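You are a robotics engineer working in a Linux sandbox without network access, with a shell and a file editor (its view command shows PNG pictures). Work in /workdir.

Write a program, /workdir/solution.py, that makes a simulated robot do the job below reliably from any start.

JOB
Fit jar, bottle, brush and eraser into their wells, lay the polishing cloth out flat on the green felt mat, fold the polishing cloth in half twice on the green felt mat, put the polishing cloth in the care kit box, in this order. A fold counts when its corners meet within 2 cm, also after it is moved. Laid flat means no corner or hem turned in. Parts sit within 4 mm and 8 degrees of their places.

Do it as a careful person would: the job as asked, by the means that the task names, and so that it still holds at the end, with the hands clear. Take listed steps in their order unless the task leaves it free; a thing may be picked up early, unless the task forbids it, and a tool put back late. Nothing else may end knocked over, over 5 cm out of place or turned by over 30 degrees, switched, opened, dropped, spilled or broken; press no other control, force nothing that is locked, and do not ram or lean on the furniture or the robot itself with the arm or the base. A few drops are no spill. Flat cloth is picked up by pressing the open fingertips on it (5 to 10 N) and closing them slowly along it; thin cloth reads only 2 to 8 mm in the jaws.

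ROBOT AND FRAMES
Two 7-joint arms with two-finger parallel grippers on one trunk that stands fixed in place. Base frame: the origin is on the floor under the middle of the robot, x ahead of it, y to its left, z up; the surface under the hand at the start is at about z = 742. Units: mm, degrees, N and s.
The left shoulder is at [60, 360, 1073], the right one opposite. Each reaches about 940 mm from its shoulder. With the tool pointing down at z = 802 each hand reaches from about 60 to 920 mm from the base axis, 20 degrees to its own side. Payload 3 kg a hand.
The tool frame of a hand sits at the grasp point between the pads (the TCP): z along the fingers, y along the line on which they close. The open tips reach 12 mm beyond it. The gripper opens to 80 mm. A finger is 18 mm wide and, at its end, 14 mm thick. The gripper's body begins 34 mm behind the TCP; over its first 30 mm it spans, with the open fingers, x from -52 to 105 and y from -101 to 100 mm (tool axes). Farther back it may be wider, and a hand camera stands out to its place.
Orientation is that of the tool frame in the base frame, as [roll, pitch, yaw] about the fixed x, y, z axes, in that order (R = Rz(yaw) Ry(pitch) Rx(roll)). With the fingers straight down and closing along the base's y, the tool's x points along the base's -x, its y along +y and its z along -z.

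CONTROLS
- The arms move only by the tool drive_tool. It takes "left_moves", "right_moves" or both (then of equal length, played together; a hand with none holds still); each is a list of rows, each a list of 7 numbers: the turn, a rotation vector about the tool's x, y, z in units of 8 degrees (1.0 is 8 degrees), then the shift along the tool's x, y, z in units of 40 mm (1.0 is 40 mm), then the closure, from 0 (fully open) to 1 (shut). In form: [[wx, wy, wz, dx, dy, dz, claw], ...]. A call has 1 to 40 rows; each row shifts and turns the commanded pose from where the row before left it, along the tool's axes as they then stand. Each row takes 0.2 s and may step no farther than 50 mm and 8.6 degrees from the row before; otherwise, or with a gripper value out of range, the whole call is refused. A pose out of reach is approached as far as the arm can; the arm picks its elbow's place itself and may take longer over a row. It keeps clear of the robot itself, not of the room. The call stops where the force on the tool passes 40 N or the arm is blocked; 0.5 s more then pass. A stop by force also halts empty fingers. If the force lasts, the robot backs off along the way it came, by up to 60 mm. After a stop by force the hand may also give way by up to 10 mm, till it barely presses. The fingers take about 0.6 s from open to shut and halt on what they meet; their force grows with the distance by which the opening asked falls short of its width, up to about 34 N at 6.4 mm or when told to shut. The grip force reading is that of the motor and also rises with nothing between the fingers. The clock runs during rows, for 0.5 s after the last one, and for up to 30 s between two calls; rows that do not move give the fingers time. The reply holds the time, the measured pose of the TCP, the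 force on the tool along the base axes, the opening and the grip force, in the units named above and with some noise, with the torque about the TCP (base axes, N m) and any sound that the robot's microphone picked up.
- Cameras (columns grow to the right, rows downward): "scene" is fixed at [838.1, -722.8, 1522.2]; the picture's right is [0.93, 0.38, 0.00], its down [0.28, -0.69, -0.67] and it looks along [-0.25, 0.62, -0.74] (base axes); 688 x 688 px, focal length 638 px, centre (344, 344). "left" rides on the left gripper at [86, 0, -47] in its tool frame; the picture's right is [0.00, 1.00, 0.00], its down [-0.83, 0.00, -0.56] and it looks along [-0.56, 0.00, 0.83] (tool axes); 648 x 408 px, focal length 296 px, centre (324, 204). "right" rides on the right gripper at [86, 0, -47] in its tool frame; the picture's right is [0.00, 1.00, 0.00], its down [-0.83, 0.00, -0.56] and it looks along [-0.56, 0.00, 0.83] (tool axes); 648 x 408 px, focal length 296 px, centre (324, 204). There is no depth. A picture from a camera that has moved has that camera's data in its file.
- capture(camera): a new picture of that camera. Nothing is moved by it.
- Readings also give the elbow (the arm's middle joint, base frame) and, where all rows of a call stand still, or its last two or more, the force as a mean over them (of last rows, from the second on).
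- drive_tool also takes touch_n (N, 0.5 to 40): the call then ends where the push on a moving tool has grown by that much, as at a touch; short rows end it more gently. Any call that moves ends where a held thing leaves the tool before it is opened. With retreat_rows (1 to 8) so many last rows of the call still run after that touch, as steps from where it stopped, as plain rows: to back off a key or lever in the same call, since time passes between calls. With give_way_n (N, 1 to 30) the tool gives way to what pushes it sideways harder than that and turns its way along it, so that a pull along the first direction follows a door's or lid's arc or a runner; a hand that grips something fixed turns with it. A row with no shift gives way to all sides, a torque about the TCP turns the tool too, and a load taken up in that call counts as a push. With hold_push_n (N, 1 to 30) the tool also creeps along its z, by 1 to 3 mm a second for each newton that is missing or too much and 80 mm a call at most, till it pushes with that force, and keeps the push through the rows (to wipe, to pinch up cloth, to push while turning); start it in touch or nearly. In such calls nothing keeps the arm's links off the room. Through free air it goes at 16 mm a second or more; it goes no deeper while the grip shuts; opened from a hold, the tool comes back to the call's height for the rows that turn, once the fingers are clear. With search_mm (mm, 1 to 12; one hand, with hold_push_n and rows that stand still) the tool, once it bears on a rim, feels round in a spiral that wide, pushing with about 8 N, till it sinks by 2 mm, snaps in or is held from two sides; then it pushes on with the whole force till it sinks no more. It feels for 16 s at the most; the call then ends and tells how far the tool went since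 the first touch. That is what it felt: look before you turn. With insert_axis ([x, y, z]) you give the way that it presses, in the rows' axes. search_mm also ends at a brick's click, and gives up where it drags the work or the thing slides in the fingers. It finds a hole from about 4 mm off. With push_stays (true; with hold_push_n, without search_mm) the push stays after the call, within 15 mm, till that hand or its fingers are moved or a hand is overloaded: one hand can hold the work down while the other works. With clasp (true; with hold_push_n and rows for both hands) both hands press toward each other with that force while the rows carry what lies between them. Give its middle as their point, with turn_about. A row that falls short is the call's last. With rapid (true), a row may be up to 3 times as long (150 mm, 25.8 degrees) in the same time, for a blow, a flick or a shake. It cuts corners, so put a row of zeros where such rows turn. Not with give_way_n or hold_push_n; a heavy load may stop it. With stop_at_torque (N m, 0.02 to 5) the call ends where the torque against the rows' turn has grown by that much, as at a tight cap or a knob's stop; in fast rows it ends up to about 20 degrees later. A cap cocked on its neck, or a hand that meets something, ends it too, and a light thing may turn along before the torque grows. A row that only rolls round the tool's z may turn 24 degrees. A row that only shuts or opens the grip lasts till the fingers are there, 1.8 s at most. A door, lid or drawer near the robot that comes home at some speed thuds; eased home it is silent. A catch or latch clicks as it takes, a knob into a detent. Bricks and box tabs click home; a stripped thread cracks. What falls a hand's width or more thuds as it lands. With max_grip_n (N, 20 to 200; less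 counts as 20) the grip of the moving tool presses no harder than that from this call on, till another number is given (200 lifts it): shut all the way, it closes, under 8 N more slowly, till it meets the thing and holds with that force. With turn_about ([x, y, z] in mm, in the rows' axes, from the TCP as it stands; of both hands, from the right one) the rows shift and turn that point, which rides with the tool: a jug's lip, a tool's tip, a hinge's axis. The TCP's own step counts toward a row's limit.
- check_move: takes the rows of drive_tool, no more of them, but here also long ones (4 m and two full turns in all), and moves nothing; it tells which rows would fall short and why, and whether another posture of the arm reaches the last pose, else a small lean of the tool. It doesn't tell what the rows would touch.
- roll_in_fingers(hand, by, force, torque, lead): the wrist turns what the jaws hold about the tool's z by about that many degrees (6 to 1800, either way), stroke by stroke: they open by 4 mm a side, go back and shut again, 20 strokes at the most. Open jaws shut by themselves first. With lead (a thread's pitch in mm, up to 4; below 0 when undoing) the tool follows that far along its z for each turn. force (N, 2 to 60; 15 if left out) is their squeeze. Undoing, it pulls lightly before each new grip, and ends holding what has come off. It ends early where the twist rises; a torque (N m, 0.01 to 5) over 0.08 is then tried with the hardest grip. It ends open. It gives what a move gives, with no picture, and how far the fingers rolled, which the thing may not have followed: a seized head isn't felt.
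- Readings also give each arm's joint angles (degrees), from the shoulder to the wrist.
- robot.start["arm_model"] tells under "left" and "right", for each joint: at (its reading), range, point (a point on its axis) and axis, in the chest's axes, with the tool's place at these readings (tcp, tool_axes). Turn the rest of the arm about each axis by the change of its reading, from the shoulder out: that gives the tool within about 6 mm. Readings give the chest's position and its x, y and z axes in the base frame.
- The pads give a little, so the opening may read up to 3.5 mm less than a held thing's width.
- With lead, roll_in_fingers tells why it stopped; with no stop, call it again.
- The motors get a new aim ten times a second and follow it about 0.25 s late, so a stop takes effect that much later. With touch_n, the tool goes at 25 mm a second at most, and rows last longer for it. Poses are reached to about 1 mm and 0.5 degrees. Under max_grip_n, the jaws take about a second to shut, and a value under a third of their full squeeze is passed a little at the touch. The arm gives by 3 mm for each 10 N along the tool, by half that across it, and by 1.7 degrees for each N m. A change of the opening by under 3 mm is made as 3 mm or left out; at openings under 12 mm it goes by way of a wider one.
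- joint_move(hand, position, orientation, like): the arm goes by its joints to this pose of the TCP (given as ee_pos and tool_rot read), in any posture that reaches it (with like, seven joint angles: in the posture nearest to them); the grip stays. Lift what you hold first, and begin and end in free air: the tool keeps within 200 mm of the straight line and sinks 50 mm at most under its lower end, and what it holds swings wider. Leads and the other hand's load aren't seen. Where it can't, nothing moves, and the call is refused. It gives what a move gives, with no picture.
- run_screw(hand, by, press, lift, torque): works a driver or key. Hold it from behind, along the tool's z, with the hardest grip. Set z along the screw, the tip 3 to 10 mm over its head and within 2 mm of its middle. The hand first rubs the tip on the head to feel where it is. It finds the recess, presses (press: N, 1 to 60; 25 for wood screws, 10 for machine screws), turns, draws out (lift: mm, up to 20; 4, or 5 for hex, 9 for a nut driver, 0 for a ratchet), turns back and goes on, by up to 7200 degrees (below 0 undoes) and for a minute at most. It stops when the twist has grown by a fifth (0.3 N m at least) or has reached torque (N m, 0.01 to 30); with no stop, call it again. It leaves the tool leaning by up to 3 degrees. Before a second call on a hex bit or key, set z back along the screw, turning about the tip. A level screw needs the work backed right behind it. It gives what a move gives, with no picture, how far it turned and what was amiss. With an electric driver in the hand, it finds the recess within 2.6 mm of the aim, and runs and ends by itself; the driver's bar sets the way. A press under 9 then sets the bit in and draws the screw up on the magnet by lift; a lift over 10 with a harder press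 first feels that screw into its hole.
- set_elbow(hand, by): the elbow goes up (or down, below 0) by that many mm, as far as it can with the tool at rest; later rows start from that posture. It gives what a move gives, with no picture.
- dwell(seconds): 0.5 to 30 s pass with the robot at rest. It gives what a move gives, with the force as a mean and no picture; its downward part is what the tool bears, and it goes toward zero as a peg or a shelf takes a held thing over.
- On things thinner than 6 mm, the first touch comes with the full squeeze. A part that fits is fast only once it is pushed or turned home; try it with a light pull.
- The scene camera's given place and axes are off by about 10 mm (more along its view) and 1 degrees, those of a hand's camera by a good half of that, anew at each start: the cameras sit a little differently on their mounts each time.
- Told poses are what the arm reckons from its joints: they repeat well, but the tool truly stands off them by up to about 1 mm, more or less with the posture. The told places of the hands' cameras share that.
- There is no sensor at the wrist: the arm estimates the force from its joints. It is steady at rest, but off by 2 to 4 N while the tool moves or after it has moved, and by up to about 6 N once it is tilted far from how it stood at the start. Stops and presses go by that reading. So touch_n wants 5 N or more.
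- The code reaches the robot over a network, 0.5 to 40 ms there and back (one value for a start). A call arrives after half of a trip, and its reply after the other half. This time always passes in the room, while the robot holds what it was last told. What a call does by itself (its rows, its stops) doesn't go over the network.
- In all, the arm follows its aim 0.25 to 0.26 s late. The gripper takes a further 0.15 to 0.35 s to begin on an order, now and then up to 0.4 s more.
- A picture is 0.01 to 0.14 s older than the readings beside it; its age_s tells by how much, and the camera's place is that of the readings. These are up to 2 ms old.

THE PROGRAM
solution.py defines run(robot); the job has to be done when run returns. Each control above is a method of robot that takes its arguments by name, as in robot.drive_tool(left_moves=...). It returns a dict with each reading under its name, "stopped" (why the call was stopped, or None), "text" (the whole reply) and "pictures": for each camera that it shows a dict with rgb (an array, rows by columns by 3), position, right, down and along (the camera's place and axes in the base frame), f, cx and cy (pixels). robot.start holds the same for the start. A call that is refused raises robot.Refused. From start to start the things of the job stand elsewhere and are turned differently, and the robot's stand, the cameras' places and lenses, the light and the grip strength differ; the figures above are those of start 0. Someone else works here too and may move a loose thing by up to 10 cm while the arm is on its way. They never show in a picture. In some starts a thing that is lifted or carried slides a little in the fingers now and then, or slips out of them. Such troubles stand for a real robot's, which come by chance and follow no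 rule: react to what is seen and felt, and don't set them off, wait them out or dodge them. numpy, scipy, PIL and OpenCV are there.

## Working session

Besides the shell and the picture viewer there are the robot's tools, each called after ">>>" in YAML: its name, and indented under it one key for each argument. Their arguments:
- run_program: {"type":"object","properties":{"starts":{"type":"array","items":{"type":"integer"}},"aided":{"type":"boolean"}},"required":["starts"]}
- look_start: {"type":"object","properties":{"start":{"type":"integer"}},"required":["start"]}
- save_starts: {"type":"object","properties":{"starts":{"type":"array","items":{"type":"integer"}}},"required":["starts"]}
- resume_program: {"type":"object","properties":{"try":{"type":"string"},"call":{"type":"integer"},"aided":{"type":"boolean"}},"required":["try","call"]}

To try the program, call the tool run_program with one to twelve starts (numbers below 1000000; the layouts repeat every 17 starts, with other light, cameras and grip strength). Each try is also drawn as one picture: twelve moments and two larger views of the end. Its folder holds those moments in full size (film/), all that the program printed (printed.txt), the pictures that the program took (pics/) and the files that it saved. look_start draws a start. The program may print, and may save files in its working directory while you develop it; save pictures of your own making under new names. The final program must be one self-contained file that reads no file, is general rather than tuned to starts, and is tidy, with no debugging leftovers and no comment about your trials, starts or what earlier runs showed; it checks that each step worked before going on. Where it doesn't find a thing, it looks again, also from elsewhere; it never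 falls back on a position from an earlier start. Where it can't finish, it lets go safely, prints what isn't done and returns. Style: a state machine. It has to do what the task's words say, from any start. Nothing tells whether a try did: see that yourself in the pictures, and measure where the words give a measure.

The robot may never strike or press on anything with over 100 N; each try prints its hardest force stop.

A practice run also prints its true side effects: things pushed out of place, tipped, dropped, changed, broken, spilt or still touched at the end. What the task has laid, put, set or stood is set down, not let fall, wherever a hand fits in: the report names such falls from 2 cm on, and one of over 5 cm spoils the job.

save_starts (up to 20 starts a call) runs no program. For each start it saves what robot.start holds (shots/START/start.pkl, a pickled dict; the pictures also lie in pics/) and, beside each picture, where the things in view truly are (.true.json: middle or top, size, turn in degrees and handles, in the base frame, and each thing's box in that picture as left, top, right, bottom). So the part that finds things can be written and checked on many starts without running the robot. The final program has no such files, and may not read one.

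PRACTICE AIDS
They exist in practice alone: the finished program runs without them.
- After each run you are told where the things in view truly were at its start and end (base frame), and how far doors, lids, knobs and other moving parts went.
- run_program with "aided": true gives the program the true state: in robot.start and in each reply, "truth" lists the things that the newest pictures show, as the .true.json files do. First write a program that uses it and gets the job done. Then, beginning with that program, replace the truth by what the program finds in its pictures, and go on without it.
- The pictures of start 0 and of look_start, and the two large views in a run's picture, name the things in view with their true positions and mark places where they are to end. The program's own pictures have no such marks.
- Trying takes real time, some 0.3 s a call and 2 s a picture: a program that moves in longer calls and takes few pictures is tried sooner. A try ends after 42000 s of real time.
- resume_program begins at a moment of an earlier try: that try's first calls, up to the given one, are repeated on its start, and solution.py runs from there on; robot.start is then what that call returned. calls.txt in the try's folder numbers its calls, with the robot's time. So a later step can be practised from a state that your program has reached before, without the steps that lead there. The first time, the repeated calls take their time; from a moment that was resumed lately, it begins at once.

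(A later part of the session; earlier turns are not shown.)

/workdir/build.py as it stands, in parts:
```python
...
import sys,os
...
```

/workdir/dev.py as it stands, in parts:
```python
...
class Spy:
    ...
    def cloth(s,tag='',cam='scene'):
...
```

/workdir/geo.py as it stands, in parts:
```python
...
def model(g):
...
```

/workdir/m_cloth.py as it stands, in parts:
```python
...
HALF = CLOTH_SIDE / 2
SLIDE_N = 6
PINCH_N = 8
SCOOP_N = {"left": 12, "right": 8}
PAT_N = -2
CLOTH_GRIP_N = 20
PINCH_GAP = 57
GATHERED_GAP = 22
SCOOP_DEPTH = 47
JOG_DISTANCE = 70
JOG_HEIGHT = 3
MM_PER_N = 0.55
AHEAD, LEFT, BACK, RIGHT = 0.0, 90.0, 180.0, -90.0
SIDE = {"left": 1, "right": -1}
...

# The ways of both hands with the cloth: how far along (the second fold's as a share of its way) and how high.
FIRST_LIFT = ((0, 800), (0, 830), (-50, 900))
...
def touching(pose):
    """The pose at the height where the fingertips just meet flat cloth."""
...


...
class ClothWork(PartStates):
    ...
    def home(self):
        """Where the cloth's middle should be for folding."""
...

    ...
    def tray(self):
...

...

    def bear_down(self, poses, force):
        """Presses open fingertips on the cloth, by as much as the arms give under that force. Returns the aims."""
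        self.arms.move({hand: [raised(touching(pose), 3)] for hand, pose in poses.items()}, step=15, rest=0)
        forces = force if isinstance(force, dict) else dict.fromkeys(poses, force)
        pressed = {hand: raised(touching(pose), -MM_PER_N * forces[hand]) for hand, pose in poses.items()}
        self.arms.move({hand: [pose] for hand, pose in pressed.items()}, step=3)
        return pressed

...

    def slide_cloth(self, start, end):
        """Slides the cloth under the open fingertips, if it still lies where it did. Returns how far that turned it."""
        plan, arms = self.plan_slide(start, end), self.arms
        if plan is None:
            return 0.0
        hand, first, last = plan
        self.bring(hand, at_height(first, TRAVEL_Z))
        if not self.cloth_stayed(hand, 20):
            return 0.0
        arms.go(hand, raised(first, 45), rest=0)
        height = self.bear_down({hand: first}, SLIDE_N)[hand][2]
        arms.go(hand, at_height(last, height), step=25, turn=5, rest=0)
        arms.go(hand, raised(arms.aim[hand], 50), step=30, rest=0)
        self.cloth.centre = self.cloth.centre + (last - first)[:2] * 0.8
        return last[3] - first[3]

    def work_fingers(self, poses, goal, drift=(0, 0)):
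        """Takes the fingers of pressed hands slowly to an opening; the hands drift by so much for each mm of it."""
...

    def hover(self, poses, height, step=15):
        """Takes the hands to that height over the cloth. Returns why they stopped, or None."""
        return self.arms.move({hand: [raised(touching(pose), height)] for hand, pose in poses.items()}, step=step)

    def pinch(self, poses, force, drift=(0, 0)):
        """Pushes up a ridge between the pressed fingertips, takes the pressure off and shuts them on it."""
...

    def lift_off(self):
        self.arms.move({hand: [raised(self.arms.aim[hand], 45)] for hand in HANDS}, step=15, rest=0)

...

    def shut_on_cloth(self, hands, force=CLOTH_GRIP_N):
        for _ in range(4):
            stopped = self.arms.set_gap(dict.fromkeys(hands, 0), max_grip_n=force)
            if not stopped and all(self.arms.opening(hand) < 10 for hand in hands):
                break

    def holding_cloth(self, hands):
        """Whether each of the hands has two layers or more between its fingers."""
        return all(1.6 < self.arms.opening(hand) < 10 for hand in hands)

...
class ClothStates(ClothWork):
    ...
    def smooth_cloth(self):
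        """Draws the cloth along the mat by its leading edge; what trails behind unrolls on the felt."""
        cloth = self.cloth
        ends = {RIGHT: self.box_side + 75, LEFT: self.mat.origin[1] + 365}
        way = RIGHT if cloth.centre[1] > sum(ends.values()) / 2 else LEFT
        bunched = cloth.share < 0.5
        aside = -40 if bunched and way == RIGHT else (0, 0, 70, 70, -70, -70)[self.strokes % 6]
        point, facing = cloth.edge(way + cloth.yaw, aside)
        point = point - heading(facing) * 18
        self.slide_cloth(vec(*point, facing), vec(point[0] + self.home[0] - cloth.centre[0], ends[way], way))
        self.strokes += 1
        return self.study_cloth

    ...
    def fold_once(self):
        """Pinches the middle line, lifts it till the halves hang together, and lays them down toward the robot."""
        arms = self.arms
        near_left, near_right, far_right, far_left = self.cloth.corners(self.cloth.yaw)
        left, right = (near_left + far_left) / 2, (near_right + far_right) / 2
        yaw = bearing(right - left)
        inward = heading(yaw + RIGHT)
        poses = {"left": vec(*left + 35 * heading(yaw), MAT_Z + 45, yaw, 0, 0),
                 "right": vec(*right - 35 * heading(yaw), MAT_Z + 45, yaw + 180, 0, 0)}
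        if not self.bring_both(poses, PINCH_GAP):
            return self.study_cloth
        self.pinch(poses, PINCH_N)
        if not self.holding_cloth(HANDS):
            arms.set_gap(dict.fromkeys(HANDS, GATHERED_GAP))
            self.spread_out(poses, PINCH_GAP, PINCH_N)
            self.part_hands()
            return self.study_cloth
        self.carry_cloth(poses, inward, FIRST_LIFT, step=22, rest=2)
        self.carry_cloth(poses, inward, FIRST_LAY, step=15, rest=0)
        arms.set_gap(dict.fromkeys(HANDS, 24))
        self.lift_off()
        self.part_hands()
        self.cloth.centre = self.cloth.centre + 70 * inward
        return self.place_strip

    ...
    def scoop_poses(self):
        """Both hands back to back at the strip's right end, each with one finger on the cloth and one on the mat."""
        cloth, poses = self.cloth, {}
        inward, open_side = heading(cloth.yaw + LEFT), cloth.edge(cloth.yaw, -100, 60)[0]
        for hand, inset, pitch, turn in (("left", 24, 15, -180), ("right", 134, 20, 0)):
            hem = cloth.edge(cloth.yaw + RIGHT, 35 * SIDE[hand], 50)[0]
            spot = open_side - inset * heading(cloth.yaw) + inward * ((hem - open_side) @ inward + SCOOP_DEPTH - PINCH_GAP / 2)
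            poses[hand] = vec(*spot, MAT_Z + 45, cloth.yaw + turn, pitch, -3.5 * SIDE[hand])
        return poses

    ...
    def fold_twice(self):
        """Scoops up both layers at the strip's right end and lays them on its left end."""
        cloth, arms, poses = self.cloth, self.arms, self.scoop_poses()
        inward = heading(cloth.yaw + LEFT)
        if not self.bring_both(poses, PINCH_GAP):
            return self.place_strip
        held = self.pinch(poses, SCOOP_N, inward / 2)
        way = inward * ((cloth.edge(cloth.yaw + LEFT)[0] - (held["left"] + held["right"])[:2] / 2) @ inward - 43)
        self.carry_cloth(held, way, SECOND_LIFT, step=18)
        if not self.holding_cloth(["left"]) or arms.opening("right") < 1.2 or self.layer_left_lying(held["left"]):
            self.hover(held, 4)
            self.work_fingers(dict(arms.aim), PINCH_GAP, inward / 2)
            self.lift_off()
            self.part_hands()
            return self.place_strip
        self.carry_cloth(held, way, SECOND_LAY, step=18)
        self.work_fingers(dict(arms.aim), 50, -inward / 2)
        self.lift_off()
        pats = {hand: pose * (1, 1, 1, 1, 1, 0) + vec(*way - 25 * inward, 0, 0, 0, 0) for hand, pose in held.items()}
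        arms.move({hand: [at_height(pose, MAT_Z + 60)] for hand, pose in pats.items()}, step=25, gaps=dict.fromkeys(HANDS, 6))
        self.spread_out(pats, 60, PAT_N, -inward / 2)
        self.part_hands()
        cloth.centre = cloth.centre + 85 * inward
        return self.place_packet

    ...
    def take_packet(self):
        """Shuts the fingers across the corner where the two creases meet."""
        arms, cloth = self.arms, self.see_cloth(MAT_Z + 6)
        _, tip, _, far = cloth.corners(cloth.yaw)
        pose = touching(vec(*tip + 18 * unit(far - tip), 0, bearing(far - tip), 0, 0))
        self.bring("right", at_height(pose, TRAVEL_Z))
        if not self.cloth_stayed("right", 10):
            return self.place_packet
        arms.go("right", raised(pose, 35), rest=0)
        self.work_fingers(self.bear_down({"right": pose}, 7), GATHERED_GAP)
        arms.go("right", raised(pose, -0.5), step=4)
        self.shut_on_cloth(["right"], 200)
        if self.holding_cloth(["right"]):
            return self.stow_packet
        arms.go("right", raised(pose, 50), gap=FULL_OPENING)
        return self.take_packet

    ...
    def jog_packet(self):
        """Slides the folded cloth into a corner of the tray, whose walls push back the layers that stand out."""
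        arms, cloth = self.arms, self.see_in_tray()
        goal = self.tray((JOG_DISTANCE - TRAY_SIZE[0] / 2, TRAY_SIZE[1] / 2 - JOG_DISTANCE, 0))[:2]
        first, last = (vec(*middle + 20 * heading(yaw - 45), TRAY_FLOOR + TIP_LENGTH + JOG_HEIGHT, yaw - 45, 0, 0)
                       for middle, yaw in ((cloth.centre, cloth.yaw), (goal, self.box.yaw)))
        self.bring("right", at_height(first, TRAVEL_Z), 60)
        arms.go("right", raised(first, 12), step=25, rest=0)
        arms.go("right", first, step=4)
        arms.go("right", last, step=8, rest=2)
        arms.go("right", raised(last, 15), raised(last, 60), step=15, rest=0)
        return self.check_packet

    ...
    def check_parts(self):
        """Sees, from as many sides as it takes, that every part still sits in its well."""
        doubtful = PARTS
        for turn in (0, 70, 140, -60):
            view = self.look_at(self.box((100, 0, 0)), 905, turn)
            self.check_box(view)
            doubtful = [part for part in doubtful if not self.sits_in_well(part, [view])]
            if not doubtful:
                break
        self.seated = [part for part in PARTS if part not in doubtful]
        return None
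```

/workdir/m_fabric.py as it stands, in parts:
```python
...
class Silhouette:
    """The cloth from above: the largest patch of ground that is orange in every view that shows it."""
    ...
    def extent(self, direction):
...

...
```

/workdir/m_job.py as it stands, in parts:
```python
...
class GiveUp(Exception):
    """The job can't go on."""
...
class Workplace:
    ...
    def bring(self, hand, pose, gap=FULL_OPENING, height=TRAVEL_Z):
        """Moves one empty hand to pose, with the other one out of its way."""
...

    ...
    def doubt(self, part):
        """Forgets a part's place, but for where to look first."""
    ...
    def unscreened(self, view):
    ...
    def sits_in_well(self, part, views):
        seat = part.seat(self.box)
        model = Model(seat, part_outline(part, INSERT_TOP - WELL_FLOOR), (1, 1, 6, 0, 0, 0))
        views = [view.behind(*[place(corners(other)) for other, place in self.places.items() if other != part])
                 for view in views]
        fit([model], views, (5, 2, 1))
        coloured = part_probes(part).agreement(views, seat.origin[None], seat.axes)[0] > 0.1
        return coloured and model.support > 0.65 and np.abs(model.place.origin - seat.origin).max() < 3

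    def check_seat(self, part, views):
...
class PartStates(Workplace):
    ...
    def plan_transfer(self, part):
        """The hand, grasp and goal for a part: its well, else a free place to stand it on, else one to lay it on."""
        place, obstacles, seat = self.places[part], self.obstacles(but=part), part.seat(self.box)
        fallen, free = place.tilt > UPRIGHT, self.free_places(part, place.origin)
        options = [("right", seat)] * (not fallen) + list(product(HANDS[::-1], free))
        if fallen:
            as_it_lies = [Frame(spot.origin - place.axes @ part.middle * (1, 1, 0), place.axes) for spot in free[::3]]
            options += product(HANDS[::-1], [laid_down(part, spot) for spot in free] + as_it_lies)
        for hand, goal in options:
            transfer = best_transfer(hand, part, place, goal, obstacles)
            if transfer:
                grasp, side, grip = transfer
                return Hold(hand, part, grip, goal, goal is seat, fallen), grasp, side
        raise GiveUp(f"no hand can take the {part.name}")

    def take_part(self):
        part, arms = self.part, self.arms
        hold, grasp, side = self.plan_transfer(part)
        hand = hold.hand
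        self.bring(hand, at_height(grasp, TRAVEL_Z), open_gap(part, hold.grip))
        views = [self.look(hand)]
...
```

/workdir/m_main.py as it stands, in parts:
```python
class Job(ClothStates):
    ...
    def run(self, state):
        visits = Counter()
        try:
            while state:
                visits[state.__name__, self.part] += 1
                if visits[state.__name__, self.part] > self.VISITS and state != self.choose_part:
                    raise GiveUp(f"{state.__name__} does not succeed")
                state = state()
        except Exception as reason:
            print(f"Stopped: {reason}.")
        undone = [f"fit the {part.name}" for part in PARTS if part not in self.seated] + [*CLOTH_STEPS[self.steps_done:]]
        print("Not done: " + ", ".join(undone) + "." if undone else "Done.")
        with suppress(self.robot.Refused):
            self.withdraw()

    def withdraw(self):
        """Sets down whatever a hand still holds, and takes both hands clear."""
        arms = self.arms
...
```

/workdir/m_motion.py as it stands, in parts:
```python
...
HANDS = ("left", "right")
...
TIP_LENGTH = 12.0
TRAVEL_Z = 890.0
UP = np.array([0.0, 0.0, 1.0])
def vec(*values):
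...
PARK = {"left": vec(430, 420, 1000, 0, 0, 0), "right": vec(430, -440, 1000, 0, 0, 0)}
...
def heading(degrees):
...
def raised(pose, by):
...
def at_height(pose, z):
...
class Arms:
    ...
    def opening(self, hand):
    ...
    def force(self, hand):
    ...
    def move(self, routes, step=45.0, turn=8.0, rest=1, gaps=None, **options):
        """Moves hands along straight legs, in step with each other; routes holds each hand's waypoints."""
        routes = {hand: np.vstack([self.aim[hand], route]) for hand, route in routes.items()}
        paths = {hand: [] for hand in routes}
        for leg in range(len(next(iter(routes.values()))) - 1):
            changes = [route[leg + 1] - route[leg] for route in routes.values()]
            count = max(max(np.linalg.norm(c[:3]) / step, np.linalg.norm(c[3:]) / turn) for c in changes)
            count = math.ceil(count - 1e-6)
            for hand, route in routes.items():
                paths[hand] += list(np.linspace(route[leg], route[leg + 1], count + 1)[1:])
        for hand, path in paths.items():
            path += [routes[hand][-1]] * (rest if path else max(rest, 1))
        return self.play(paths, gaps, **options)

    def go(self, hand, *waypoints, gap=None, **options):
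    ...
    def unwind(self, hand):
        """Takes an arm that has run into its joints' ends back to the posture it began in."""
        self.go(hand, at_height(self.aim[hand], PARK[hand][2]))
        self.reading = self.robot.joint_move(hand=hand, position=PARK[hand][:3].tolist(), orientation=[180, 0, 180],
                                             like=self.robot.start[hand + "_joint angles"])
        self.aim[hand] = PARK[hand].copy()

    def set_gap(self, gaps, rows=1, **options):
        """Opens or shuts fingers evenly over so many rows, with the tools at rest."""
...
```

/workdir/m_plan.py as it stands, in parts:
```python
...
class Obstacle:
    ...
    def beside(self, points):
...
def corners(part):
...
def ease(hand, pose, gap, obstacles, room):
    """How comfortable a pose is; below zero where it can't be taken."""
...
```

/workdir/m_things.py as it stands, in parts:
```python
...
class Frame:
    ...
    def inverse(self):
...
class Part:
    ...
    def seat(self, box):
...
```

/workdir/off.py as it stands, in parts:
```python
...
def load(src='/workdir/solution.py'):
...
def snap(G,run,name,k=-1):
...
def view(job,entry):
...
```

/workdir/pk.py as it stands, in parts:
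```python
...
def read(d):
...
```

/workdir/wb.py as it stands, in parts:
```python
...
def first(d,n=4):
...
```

```bash
cd /workdir && cp m_cloth.py old_cloth9.txt && cp m_job.py old_job9.txt && python3 - <<'E'
import re
def sub(f,a,b,n=1):
    s=open(f).read(); assert s.count(a)>=1,(f,a); 
    assert n==0 or s.count(a)==n,(f,a,s.count(a))
    open(f,'w').write(s.replace(a,b))
# motion
sub('m_motion.py','''        self.reading = self.robot.joint_move(hand=hand, position=PARK[hand][:3].tolist(), orientation=[180, 0, 180],
                                             like=self.robot.start[hand + "_joint angles"])
        self.aim[hand] = PARK[hand].copy()
''','''        with suppress(self.robot.Refused):
            self.reading = self.robot.joint_move(hand=hand, position=PARK[hand][:3].tolist(), orientation=[180, 0, 180],
                                                 like=self.robot.start[hand + "_joint angles"])
            self.aim[hand] = PARK[hand].copy()
''')
sub('m_motion.py','''            count = max(max(np.linalg.norm(c[:3]) / step, np.linalg.norm(c[3:]) / turn) for c in changes)
''','''            count = max(max(np.linalg.norm(c[:3]) / step, math.hypot(abs(c[3]) + abs(c[5]), c[4]) / turn) for c in changes)
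''')
# parts
sub('m_job.py','''        return coloured and model.support > 0.65 and np.abs(model.place.origin - seat.origin).max() < 3
''','''        miss = model.place.origin - seat.origin
        return coloured and model.support > 0.65 and np.abs(miss[:2]).max() < 4 and -8 < miss[2] < 3
''')
sub('m_job.py','''        """The hand, grasp and goal for a part: its well, else a free place to stand it on, else one to lay it on."""''',
'''        """The hold and grasp that take a part to its well, else to a free place to stand or lie on, or None."""''')
sub('m_job.py','''        raise GiveUp(f"no hand can take the {part.name}")

    def take_part(self):
        part, arms = self.part, self.arms
        hold, grasp, side = self.plan_transfer(part)
        hand = hold.hand
''','''        return None

    def free_part(self):
        """Draws a part that is hemmed in toward more room, under the shut fingertips."""
        part, arms = self.part, self.arms
        place, obstacles = self.places[part], self.obstacles(but=part)
        middle, points = place(part.middle), place(corners(part))
        top = points[points[:, 2] > points[:, 2].max() - 3].mean(axis=0) + TIP_LENGTH * UP
        taller = [obstacle for obstacle in obstacles if obstacle.top > middle[2]] or obstacles
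        way = max((vec(*40 * heading(self.box.yaw + turn), 0, 0, 0, 0) for turn in range(0, 360, 45)),
                  key=lambda way: min(obstacle.beside(middle + way[:3]) for obstacle in taller))

        def comfort(hand, pose):
            return min(ease(hand, step, 0, obstacles, 2.0) for step in (pose, pose + way)) - abs(pose[4]) / 100

        hand, pose = max(((hand, vec(*top, yaw, pitch, 0)) for hand, yaw, pitch in product(HANDS, range(-180, 181, 30), (0, 25))),
                         key=lambda choice: comfort(*choice))
        if comfort(hand, pose) < -0.3:
            raise GiveUp(f"no hand can get at the {part.name}")
        self.bring(hand, at_height(pose, TRAVEL_Z), 1)
        self.doubt(part)
        arms.go(hand, raised(pose, 12), step=25)
        arms.go(hand, raised(pose, -6), step=3, rest=0, touch_n=6)
        arms.go(hand, arms.aim[hand] + way, step=5)
        return self.choose_part

    def take_part(self):
        part, arms = self.part, self.arms
        plan = self.plan_transfer(part)
        if plan is None:
            return self.free_part
        hold, grasp, side = plan
        hand = hold.hand
''')
# cloth
f='m_cloth.py'
sub(f,'''SLIDE_N = 6
PINCH_N = 8
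SCOOP_N = {"left": 12, "right": 8}
PAT_N = -2
CLOTH_GRIP_N = 20
PINCH_GAP = 57
GATHERED_GAP = 22
SCOOP_DEPTH = 47
JOG_DISTANCE = 70
JOG_HEIGHT = 3
MM_PER_N = 0.55
''','''CLOTH_GRIP_N = 20
PINCH_GAP = 57
GATHERED_GAP = 22
SCOOPED_GAP = 16
SCOOP_REACH = 47
JOG_DISTANCE = 70
''')
sub(f,'''# The ways of both hands''','''# How far the fingertips are aimed below the face of flat cloth; the arm gives, with about 2 N for each mm.
STROKE_DEPTH = 5.0
SLIDE_DEPTH = 3.3
PINCH_DEPTH = 4.4
SCOOP_DEPTH = {"left": 6.6, "right": 4.4}
PAT_DEPTH = -1.1

# The ways of both hands''')
sub(f,'''    def bear_down(self, poses, force):
        """Presses open fingertips on the cloth, by as much as the arms give under that force. Returns the aims."""
        self.arms.move({hand: [raised(touching(pose), 3)] for hand, pose in poses.items()}, step=15, rest=0)
        forces = force if isinstance(force, dict) else dict.fromkeys(poses, force)
        pressed = {hand: raised(touching(pose), -MM_PER_N * forces[hand]) for hand, pose in poses.items()}
''','''    def hover(self, poses, height, **options):
        """Takes the hands to that height over the cloth. Returns why they stopped, or None."""
        return self.arms.move({hand: [raised(touching(pose), height)] for hand, pose in poses.items()}, **options)

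    def bear_down(self, poses, depth):
        """Presses the fingertips on the cloth, by one depth or by one for each hand. Returns the aims."""
        self.hover(poses, 3, step=15, rest=0)
        depths = depth if isinstance(depth, dict) else dict.fromkeys(poses, depth)
        pressed = {hand: raised(touching(pose), -depths[hand]) for hand, pose in poses.items()}
''')
sub(f,'def slide_cloth(self, start, end):','def slide_cloth(self, start, end, depth=SLIDE_DEPTH):')
sub(f,'if it still lies where it did. Returns how far that turned it."""','if it still lies where it did."""')
sub(f,'            return 0.0\n','            return\n',2)
sub(f,'self.bear_down({hand: first}, SLIDE_N)','self.bear_down({hand: first}, depth)')
sub(f,'        return last[3] - first[3]\n','')
s=open(f).read()
a=s.index('    def hover(self, poses, height, step=15)'); b=s.index('    def lift_off')
s=s[:a]+'''    def shut_on_cloth(self, poses, height, force=CLOTH_GRIP_N):
        """Takes the pressure off the mat, with the hands at that height over the cloth, and shuts the fingers."""
        for _ in range(3):
            if not self.hover(poses, height, step=4):
                break
        for _ in range(4):
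            stopped = self.arms.set_gap(dict.fromkeys(poses, 0), max_grip_n=force)
            if not stopped and all(self.arms.opening(hand) < 10 for hand in poses):
                break

    def spread_out(self, poses, gap, depth, drift=(0, 0)):
        """Opens the fingers while they press lightly, which spreads a ridge or a curl flat, and lifts them off."""
        self.work_fingers(self.bear_down(poses, depth), gap, drift)
        self.lift_off()

'''+s[b:]
a=s.index('    def shut_on_cloth(self, hands'); b=s.index('    def holding_cloth')
s=s[:a]+s[b:]
open(f,'w').write(s)
sub(f,'''        self.pinch(poses, PINCH_N)
''','''        self.work_fingers(self.bear_down(poses, PINCH_DEPTH), GATHERED_GAP)
        self.shut_on_cloth(poses, 1.5)
''')
sub(f,'self.spread_out(poses, PINCH_GAP, PINCH_N)','self.spread_out(poses, PINCH_GAP, PINCH_DEPTH)')
sub(f,'+ SCOOP_DEPTH - PINCH_GAP','+ SCOOP_REACH - PINCH_GAP')
sub(f,'''        held = self.pinch(poses, SCOOP_N, inward / 2)
''','''        self.work_fingers(self.bear_down(poses, SCOOP_DEPTH), SCOOPED_GAP, inward / 2)
        held = {hand: pose + vec(*inward * (PINCH_GAP - 12) / 2, 0, 0, 0, 0) for hand, pose in poses.items()}
        self.shut_on_cloth(held, 0)
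''')
sub(f,'self.hover(held, 4)','self.hover(held, 4, step=15)')
sub(f,'self.spread_out(pats, 60, PAT_N,','self.spread_out(pats, 60, PAT_DEPTH,')
sub(f,'''        self.work_fingers(self.bear_down({"right": pose}, 7), GATHERED_GAP)
        arms.go("right", raised(pose, -0.5), step=4)
        self.shut_on_cloth(["right"], 200)
''','''        self.work_fingers(self.bear_down({"right": pose}, SLIDE_DEPTH), GATHERED_GAP)
        self.shut_on_cloth({"right": pose}, -0.5, 200)
''')
sub(f,'TIP_LENGTH + JOG_HEIGHT','TIP_LENGTH + 3')
sub(f,'''        self.slide_cloth(vec(*point, facing), vec(point[0] + self.home[0] - cloth.centre[0], ends[way], way))''',
'''        self.slide_cloth(vec(*point, facing), vec(point[0] + self.home[0] - cloth.centre[0], ends[way], way), STROKE_DEPTH)''')
sub(f,'aside = -40 if bunched','aside = FIRST_ASIDE if bunched')
sub(f,'JOG_DISTANCE = 70\n','JOG_DISTANCE = 70\nFIRST_ASIDE = -40\n')
E
STOP=study_cloth python3 build.py dev 099_start231 take_part && cat > sil.py <<'E'
from off import *
G=load(); globals().update({k:v for k,v in G.items() if k[:2]!='__' and k not in('view','snap','read')})
for d in sorted(sum([glob.glob('runs/'+r+'*') for r in sys.argv[1:]],[])):
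    run=d[5:]; L=read(run)
    try: job=snap(G,run,'check_packet')
    except IndexError: continue
    for e in L:
        if e[0] in('jog_packet','check_packet'):
            v=view(job,e); c=Silhouette([job.unscreened(v)],job.mat.origin,TRAY_FLOOR+6)
            R=job.tray.inverse()(np.insert(c.rim,2,0,axis=1))[:,:2]
            t=[t for t in e[2].get('truth',[]) if t['name']=='polishing cloth']; C=np.array(t[0]['own_corners']) if t else np.zeros((1,3))
            print(run[-3:],e[0][:5],'share %.3f yaw %5.1f ext %.0f %.0f  x %.0f..%.0f y %.0f..%.0f corner gap %.0f'%(c.share,c.yaw,c.extent(c.yaw),c.extent(c.yaw+90),R[:,0].min(),R[:,0].max(),R[:,1].min(),R[:,1].max(),np.linalg.norm(R-(-100,99),axis=1).min()),'M %.0f'%max(np.linalg.norm(a-b) for a in C for b in C))
E
python3 sil.py 101
```

```text
1902 lines
245 jog_p share 0.264 yaw   8.8 ext 158 168  x -77..102 y -99..76 corner gap 43 M 22
245 check share 0.247 yaw   0.0 ext 154 155  x -103..51 y -50..105 corner gap 2 M 14
246 jog_p share 0.261 yaw  10.5 ext 160 162  x -76..102 y -101..76 corner gap 49 M 16
246 check share 0.264 yaw   0.0 ext 156 157  x -103..53 y -54..103 corner gap 2 M 12
247 jog_p share 0.273 yaw   4.9 ext 163 162  x -71..101 y -105..61 corner gap 63 M 29
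247 check share 0.258 yaw   0.0 ext 156 158  x -103..53 y -53..105 corner gap 1 M 20
248 jog_p share 0.255 yaw   9.1 ext 157 159  x -80..95 y -103..72 corner gap 53 M 14
248 check share 0.247 yaw   0.0 ext 153 157  x -103..50 y -52..105 corner gap 2 M 11
249 jog_p share 0.260 yaw   6.5 ext 157 163  x -71..100 y -93..74 corner gap 44 M 17
249 check share 0.260 yaw  -0.4 ext 154 157  x -103..52 y -54..103 corner gap 1 M 12
250 jog_p share 0.273 yaw   0.0 ext 161 170  x -59..102 y -96..74 corner gap 48 M 25
250 check share 0.255 yaw   0.0 ext 153 160  x -103..50 y -56..104 corner gap 3 M 14
251 jog_p share 0.256 yaw  -2.0 ext 163 168  x -48..111 y -114..59 corner gap 68 M 19
251 check share 0.235 yaw   0.0 ext 156 154  x -103..53 y -48..106 corner gap 1 M 15
252 jog_p share 0.267 yaw   6.3 ext 158 168  x -63..102 y -99..69 corner gap 50 M 23
252 check share 0.262 yaw  -0.6 ext 157 159  x -102..55 y -55..104 corner gap 1 M 12
253 jog_p share 0.265 yaw   0.0 ext 157 172  x -55..102 y -96..76 corner gap 51 M 26
253 check share 0.262 yaw   0.6 ext 162 161  x -103..58 y -58..104 corner gap 2 M 18
254 jog_p share 0.246 yaw  -1.8 ext 158 170  x -54..103 y -93..81 corner gap 53 M 21
254 check share 0.246 yaw  -1.0 ext 156 155  x -103..54 y -53..104 corner gap 2 M 24
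255 jog_p share 0.264 yaw   8.5 ext 156 167  x -75..101 y -99..77 corner gap 43 M 20
255 check share 0.265 yaw   0.0 ext 158 159  x -104..54 y -55..104 corner gap 2 M 9
256 jog_p share 0.260 yaw   4.1 ext 157 168  x -66..101 y -95..71 corner gap 45 M 19
256 check share 0.257 yaw   0.0 ext 156 157  x -103..53 y -54..103 corner gap 2 M 9
```

>>> resume_program:
  try: "099_start231"
  call: 126
  aided: true

```text
start 231: the program ran to its end; ended at 420 s after 166 calls; force stops 0; side effects: none; picture: runs/102_start231/film.png
truly, at the start (base frame, mm): shoe cream jar middle [737.0, -102.0, 763.0], turned 55.0 degrees; sole wash bottle middle [649.0, -152.0, 788.0], turned -33.0 degrees; polish brush middle [583.0, -143.0, 760.0], turned -86.0 degrees; suede eraser middle [587.0, -61.0, 758.0], turned -165.0 degrees; polishing cloth middle [727.0, 243.0, 753.0], its own corners [[623.0, 332.0, 744.0], [550.0, 220.0, 743.0], [834.0, 187.0, 743.0], [899.0, 280.0, 749.0]], 39% lying open; green felt mat top [710.0, -15.0, 742.0], turned 90.0 degrees; care kit box top [616.0, -320.0, 746.0], turned -90.0 degrees; care kit box middle [655.0, -320.0, 755.0], turned -90.0 degrees
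truly, at the end (base frame, mm): shoe cream jar middle [757.0, -253.0, 771.0], turned 54.0 degrees; sole wash bottle middle [757.0, -311.0, 796.0], turned -27.0 degrees; polish brush middle [772.0, -377.0, 768.0], turned -90.0 degrees; suede eraser middle [734.0, -377.0, 766.0], turned 90.0 degrees; polishing cloth middle [727.0, 243.0, 753.0], its own corners [[623.0, 332.0, 744.0], [550.0, 220.0, 743.0], [834.0, 187.0, 743.0], [899.0, 280.0, 749.0]], 39% lying open; green felt mat top [710.0, -15.0, 742.0], turned 90.0 degrees; care kit box top [615.0, -319.0, 746.0], turned -90.0 degrees; number one cube middle [580.0, 540.0, 754.0], turned -96.0 degrees; harbour style block middle [642.0, 545.0, 754.0], turned -87.0 degrees; dune style block middle [580.0, 630.0, 754.0], turned -90.0 degrees; care kit box middle [654.0, -319.0, 755.0], turned -90.0 degrees; number zero cube middle [642.0, 630.0, 754.0], turned -82.0 degrees; meadow style block middle [704.0, 630.0, 754.0], turned -88.0 degrees; sale header middle [780.0, 560.0, 781.0], turned -90.0 degrees
free_part inspect_part free_part inspect_part free_part inspect_part inspect_part inspect_part inspect_part inspect_part inspect_part free_part inspect_part free_part inspect_part inspect_part free_part Stopped: no hand can get at the eraser.
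Not done: fit the eraser, lay the cloth flat, fold it once, fold it a second time, put it in the box.
```

```bash
cd /workdir && grep -v 'cpu\|care kit\|pic \|cube\|block' runs/102_start231/trace.txt | cut -c1-260 | head -75; python3 pk.py 102_start231 6 0.5 0:24
```

```text
== take_part eraser (after call 0)
== free_part eraser (after call 0)
#1 t=164.5 real 4 n=1   | r [763.2, -469.7, 909.4] [180.0, 15.3, -81.7] F[-0.6, 0.4, 0.7] o79.8 g0
#2 t=167.0 real 2 n=10   | r [739.0, -375.6, 889.8] [-179.7, -0.1, -150.0] F[1.1, 0.5, 0.0] o2.8 g0
#3 t=168.3 real 1 n=4   | r [738.8, -376.2, 815.0] [-179.8, -0.2, -149.8] F[-0.6, 0.6, -0.2] o0.0 g12
#4 t=170.1 real 1 n=6 {'touch_n': 6} stopped in row 6 (right hand): the force on the tool changed by as much as was asked; the commanded pose now lies on the row's line, as far along as the tool got | r [738.8, -376.3, 802.6] [-179.9, -0.2, -149.8] F[-0.9, 0.0
#5 t=172.4 real 2 n=9   | r [698.3, -375.1, 802.8] [-179.8, -0.2, -149.8] F[-0.3, 0.2, 0.6] o0.0 g12
== choose_part eraser (after call 5)
== inspect_part eraser (after call 5)
#6 t=173.8 real 1 n=4   | r [698.4, -375.3, 890.5] [-179.8, -0.2, -149.8] F[0.7, 1.2, -1.0] o0.0 g12
#7 t=176.7 real 2 n=12   | r [695.4, -321.6, 910.2] [179.9, 14.7, 129.0] F[0.0, 0.9, -0.6] o79.8 g0
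     truth shoe cream jar [758, -254, 771]
     truth sole wash bottle [758, -311, 796]
     truth polish brush [773, -378, 768]
     truth suede eraser [739, -377, 773]
     truth polishing cloth [[623, 332, 744], [550, 220, 743], [834, 187, 743], [899, 280, 749]] 0.39 774.0
     truth green felt mat [710, -15, 742]
     truth sale header [780, 560, 781]
#9 t=177.5 real 0 n=1   | r [695.4, -321.3, 910.3] [179.9, 14.7, 129.1] F[0.2, 0.5, -0.7] o79.8 g0
#10 t=180.0 real 1 n=10   | r [672.1, -400.8, 909.8] [-179.8, 15.1, -160.4] F[-1.0, 1.4, 0.2] o79.8 g0
#12 t=180.8 real 0 n=1   | r [672.1, -400.9, 909.8] [-179.8, 15.1, -160.5] F[-1.0, 1.2, 0.2] o79.8 g0
#13 t=183.7 real 2 n=12   | r [750.9, -447.0, 909.6] [179.7, 15.2, -80.8] F[-0.2, 0.8, -0.2] o79.8 g0
== choose_part eraser (after call 14)
== take_part eraser (after call 14)
== free_part eraser (after call 14)
#15 t=190.7 real 3 n=1   | r [751.1, -446.8, 909.8] [179.8, 15.2, -80.9] F[-0.5, 0.3, -0.5] o79.8 g0
#16 t=192.1 real 1 n=4   | r [739.2, -375.8, 890.3] [-179.9, 25.0, -59.7] F[-0.3, -0.7, -1.0] o44.8 g0
#17 t=193.6 real 1 n=5   | r [739.4, -376.0, 805.5] [179.8, 24.9, -60.1] F[0.1, 0.7, -0.9] o0.0 g31
#18 t=194.8 real 1 n=6 {'touch_n': 6} stopped in row 3 (right hand): the force on the tool changed by as much as was asked; the commanded pose now lies on the row's line, as far along as the tool got | r [740.1, -376.3, 804.9] [179.9, 24.7, -60.0] F[-1.1, -0.3
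#19 t=197.1 real 2 n=9   | r [699.9, -375.7, 803.7] [179.9, 24.8, -60.0] F[0.6, -0.1, -0.1] o0.0 g31
== choose_part eraser (after call 19)
== inspect_part eraser (after call 19)
#20 t=198.4 real 1 n=4   | r [699.5, -375.7, 889.8] [179.9, 24.7, -60.0] F[-0.6, 0.2, -0.7] o0.0 g31
#21 t=203.6 real 3 n=23   | r [694.4, -320.3, 910.0] [179.8, 15.1, 129.2] F[-0.2, 0.2, -0.7] o79.8 g0
     truth shoe cream jar [757, -254, 771]
     truth sole wash bottle [757, -311, 796]
     truth polish brush [772, -378, 768]
     truth suede eraser [737, -377, 773]
#23 t=204.3 real 0 n=1   | r [694.3, -320.5, 910.0] [179.8, 15.1, 129.3] F[-0.2, 0.2, -0.7] o79.8 g0
#24 t=206.8 real 2 n=10   | r [672.5, -399.4, 909.5] [179.9, 14.9, -160.8] F[-0.7, 1.7, -0.8] o79.8 g0
#26 t=207.6 real 0 n=1   | r [672.5, -399.4, 909.5] [179.9, 15.0, -160.8] F[-0.8, 2.0, -0.2] o79.8 g0
#27 t=210.5 real 2 n=12   | r [751.5, -446.8, 909.4] [179.7, 14.8, -80.6] F[-0.4, -0.5, -0.6] o79.8 g0
== choose_part eraser (after call 28)
== take_part eraser (after call 28)
== free_part eraser (after call 28)
#29 t=221.5 real 5 n=1   | r [751.3, -446.8, 909.9] [179.7, 14.8, -80.7] F[-0.6, 0.5, -0.5] o79.8 g0
#30 t=224.0 real 2 n=10   | r [736.0, -375.4, 890.4] [179.8, 0.1, -150.1] F[-0.3, 1.0, -1.0] o4.2 g0
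#31 t=225.4 real 1 n=4   | r [735.2, -375.8, 817.0] [179.8, 0.1, -150.1] F[-0.4, 1.6, -0.3] o0.0 g22
#32 t=227.3 real 2 n=6 {'touch_n': 6} stopped in row 6 (right hand): the force on the tool changed by as much as was asked; the commanded pose now lies on the row's line, as far along as the tool got | r [735.7, -376.3, 801.6] [179.8, 0.0, -150.1] F[-0.1, 1.2,
#33 t=229.6 real 2 n=9   | r [695.7, -375.2, 801.7] [179.8, 0.1, -150.1] F[0.1, 0.9, -0.6] o0.0 g22
== choose_part eraser (after call 33)
== inspect_part eraser (after call 33)
#34 t=231.0 real 1 n=4   | r [695.3, -375.9, 890.6] [179.8, 0.1, -150.1] F[0.6, 0.1, 0.0] o0.0 g22
#35 t=233.9 real 2 n=12   | r [693.0, -322.3, 909.7] [179.9, 14.8, 129.5] F[0.3, 0.7, 0.9] o79.5 g0
     truth suede eraser [737, -377, 772]
#37 t=234.7 real 0 n=1   | r [693.0, -322.4, 909.8] [179.9, 14.8, 129.6] F[0.3, 0.8, 0.9] o79.5 g0
#38 t=237.2 real 2 n=10   | r [670.8, -399.7, 910.3] [-179.6, 15.0, -160.8] F[0.4, 0.3, 0.4] o79.5 g0
#40 t=238.0 real 1 n=1   | r [670.7, -399.6, 910.0] [-179.6, 14.9, -160.8] F[0.0, 0.3, 0.9] o79.5 g0
#41 t=240.9 real 2 n=12   | r [749.4, -446.7, 909.8] [-179.9, 15.1, -80.7] F[-1.1, 1.2, -0.2] o79.5 g0
== choose_part eraser (after call 42)
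== take_part eraser (after call 42)
#43 t=244.8 real 2 n=1   | r [749.4, -446.7, 909.9] [-179.9, 15.1, -80.8] F[-1.1, 1.2, -0.2] o79.5 g0
#44 t=248.1 real 2 n=14   | r [740.5, -376.7, 890.3] [-179.7, -0.4, 179.5] F[-0.5, 0.6, -1.6] o71.7 g0
#46 t=249.5 real 1 n=4   | r [740.5, -376.6, 820.1] [-179.7, -0.4, 179.6] F[-0.2, 0.4, -0.8] o71.7 g0
     truth sole wash bottle [758, -309, 797]
#48 t=250.3 real 1 n=1   | r [739.1, -377.2, 810.2] [180.0, 6.8, 179.5] F[-0.8, 0.7, -0.3] o71.7 g0
#49 t=251.5 real 1 n=6 {'touch_n': 10} stopped in row 3 (right hand): the force on the tool changed by as much as was asked; the commanded pose now lies on the row's line, as far along as the tool got | r [739.4, -377.6, 806.5] [179.6, 7.1, 179.7] F[0.7, 1.4, 
== choose_part eraser (after call 49)
== inspect_part eraser (after call 49)
#50 t=252.8 real 1 n=4   | r [739.4, -376.6, 889.2] [-179.7, 7.0, 179.9] F[-0.6, 2.0, -0.5] o71.7 g0
#51 t=254.9 real 1 n=8   | r [692.1, -321.2, 910.6] [180.0, 15.0, 128.9] F[-0.5, 1.0, 0.3] o79.5 g0
     truth sole wash bottle [756, -312, 796]
#53 t=255.7 real 1 n=1   | r [692.2, -321.3, 910.7] [180.0, 14.9, 129.0] F[-0.5, 1.0, 0.2] o79.5 g0
#54 t=258.2 real 2 n=10   | r [669.2, -400.1, 910.2] [180.0, 14.9, -160.6] F[-0.4, 1.8, 0.1] o79.5 g0
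#56 t=259.0 real 0 n=1   | r [669.2, -399.9, 909.9] [180.0, 14.9, -160.7] F[-0.5, 1.7, 0.2] o79.5 g0
```

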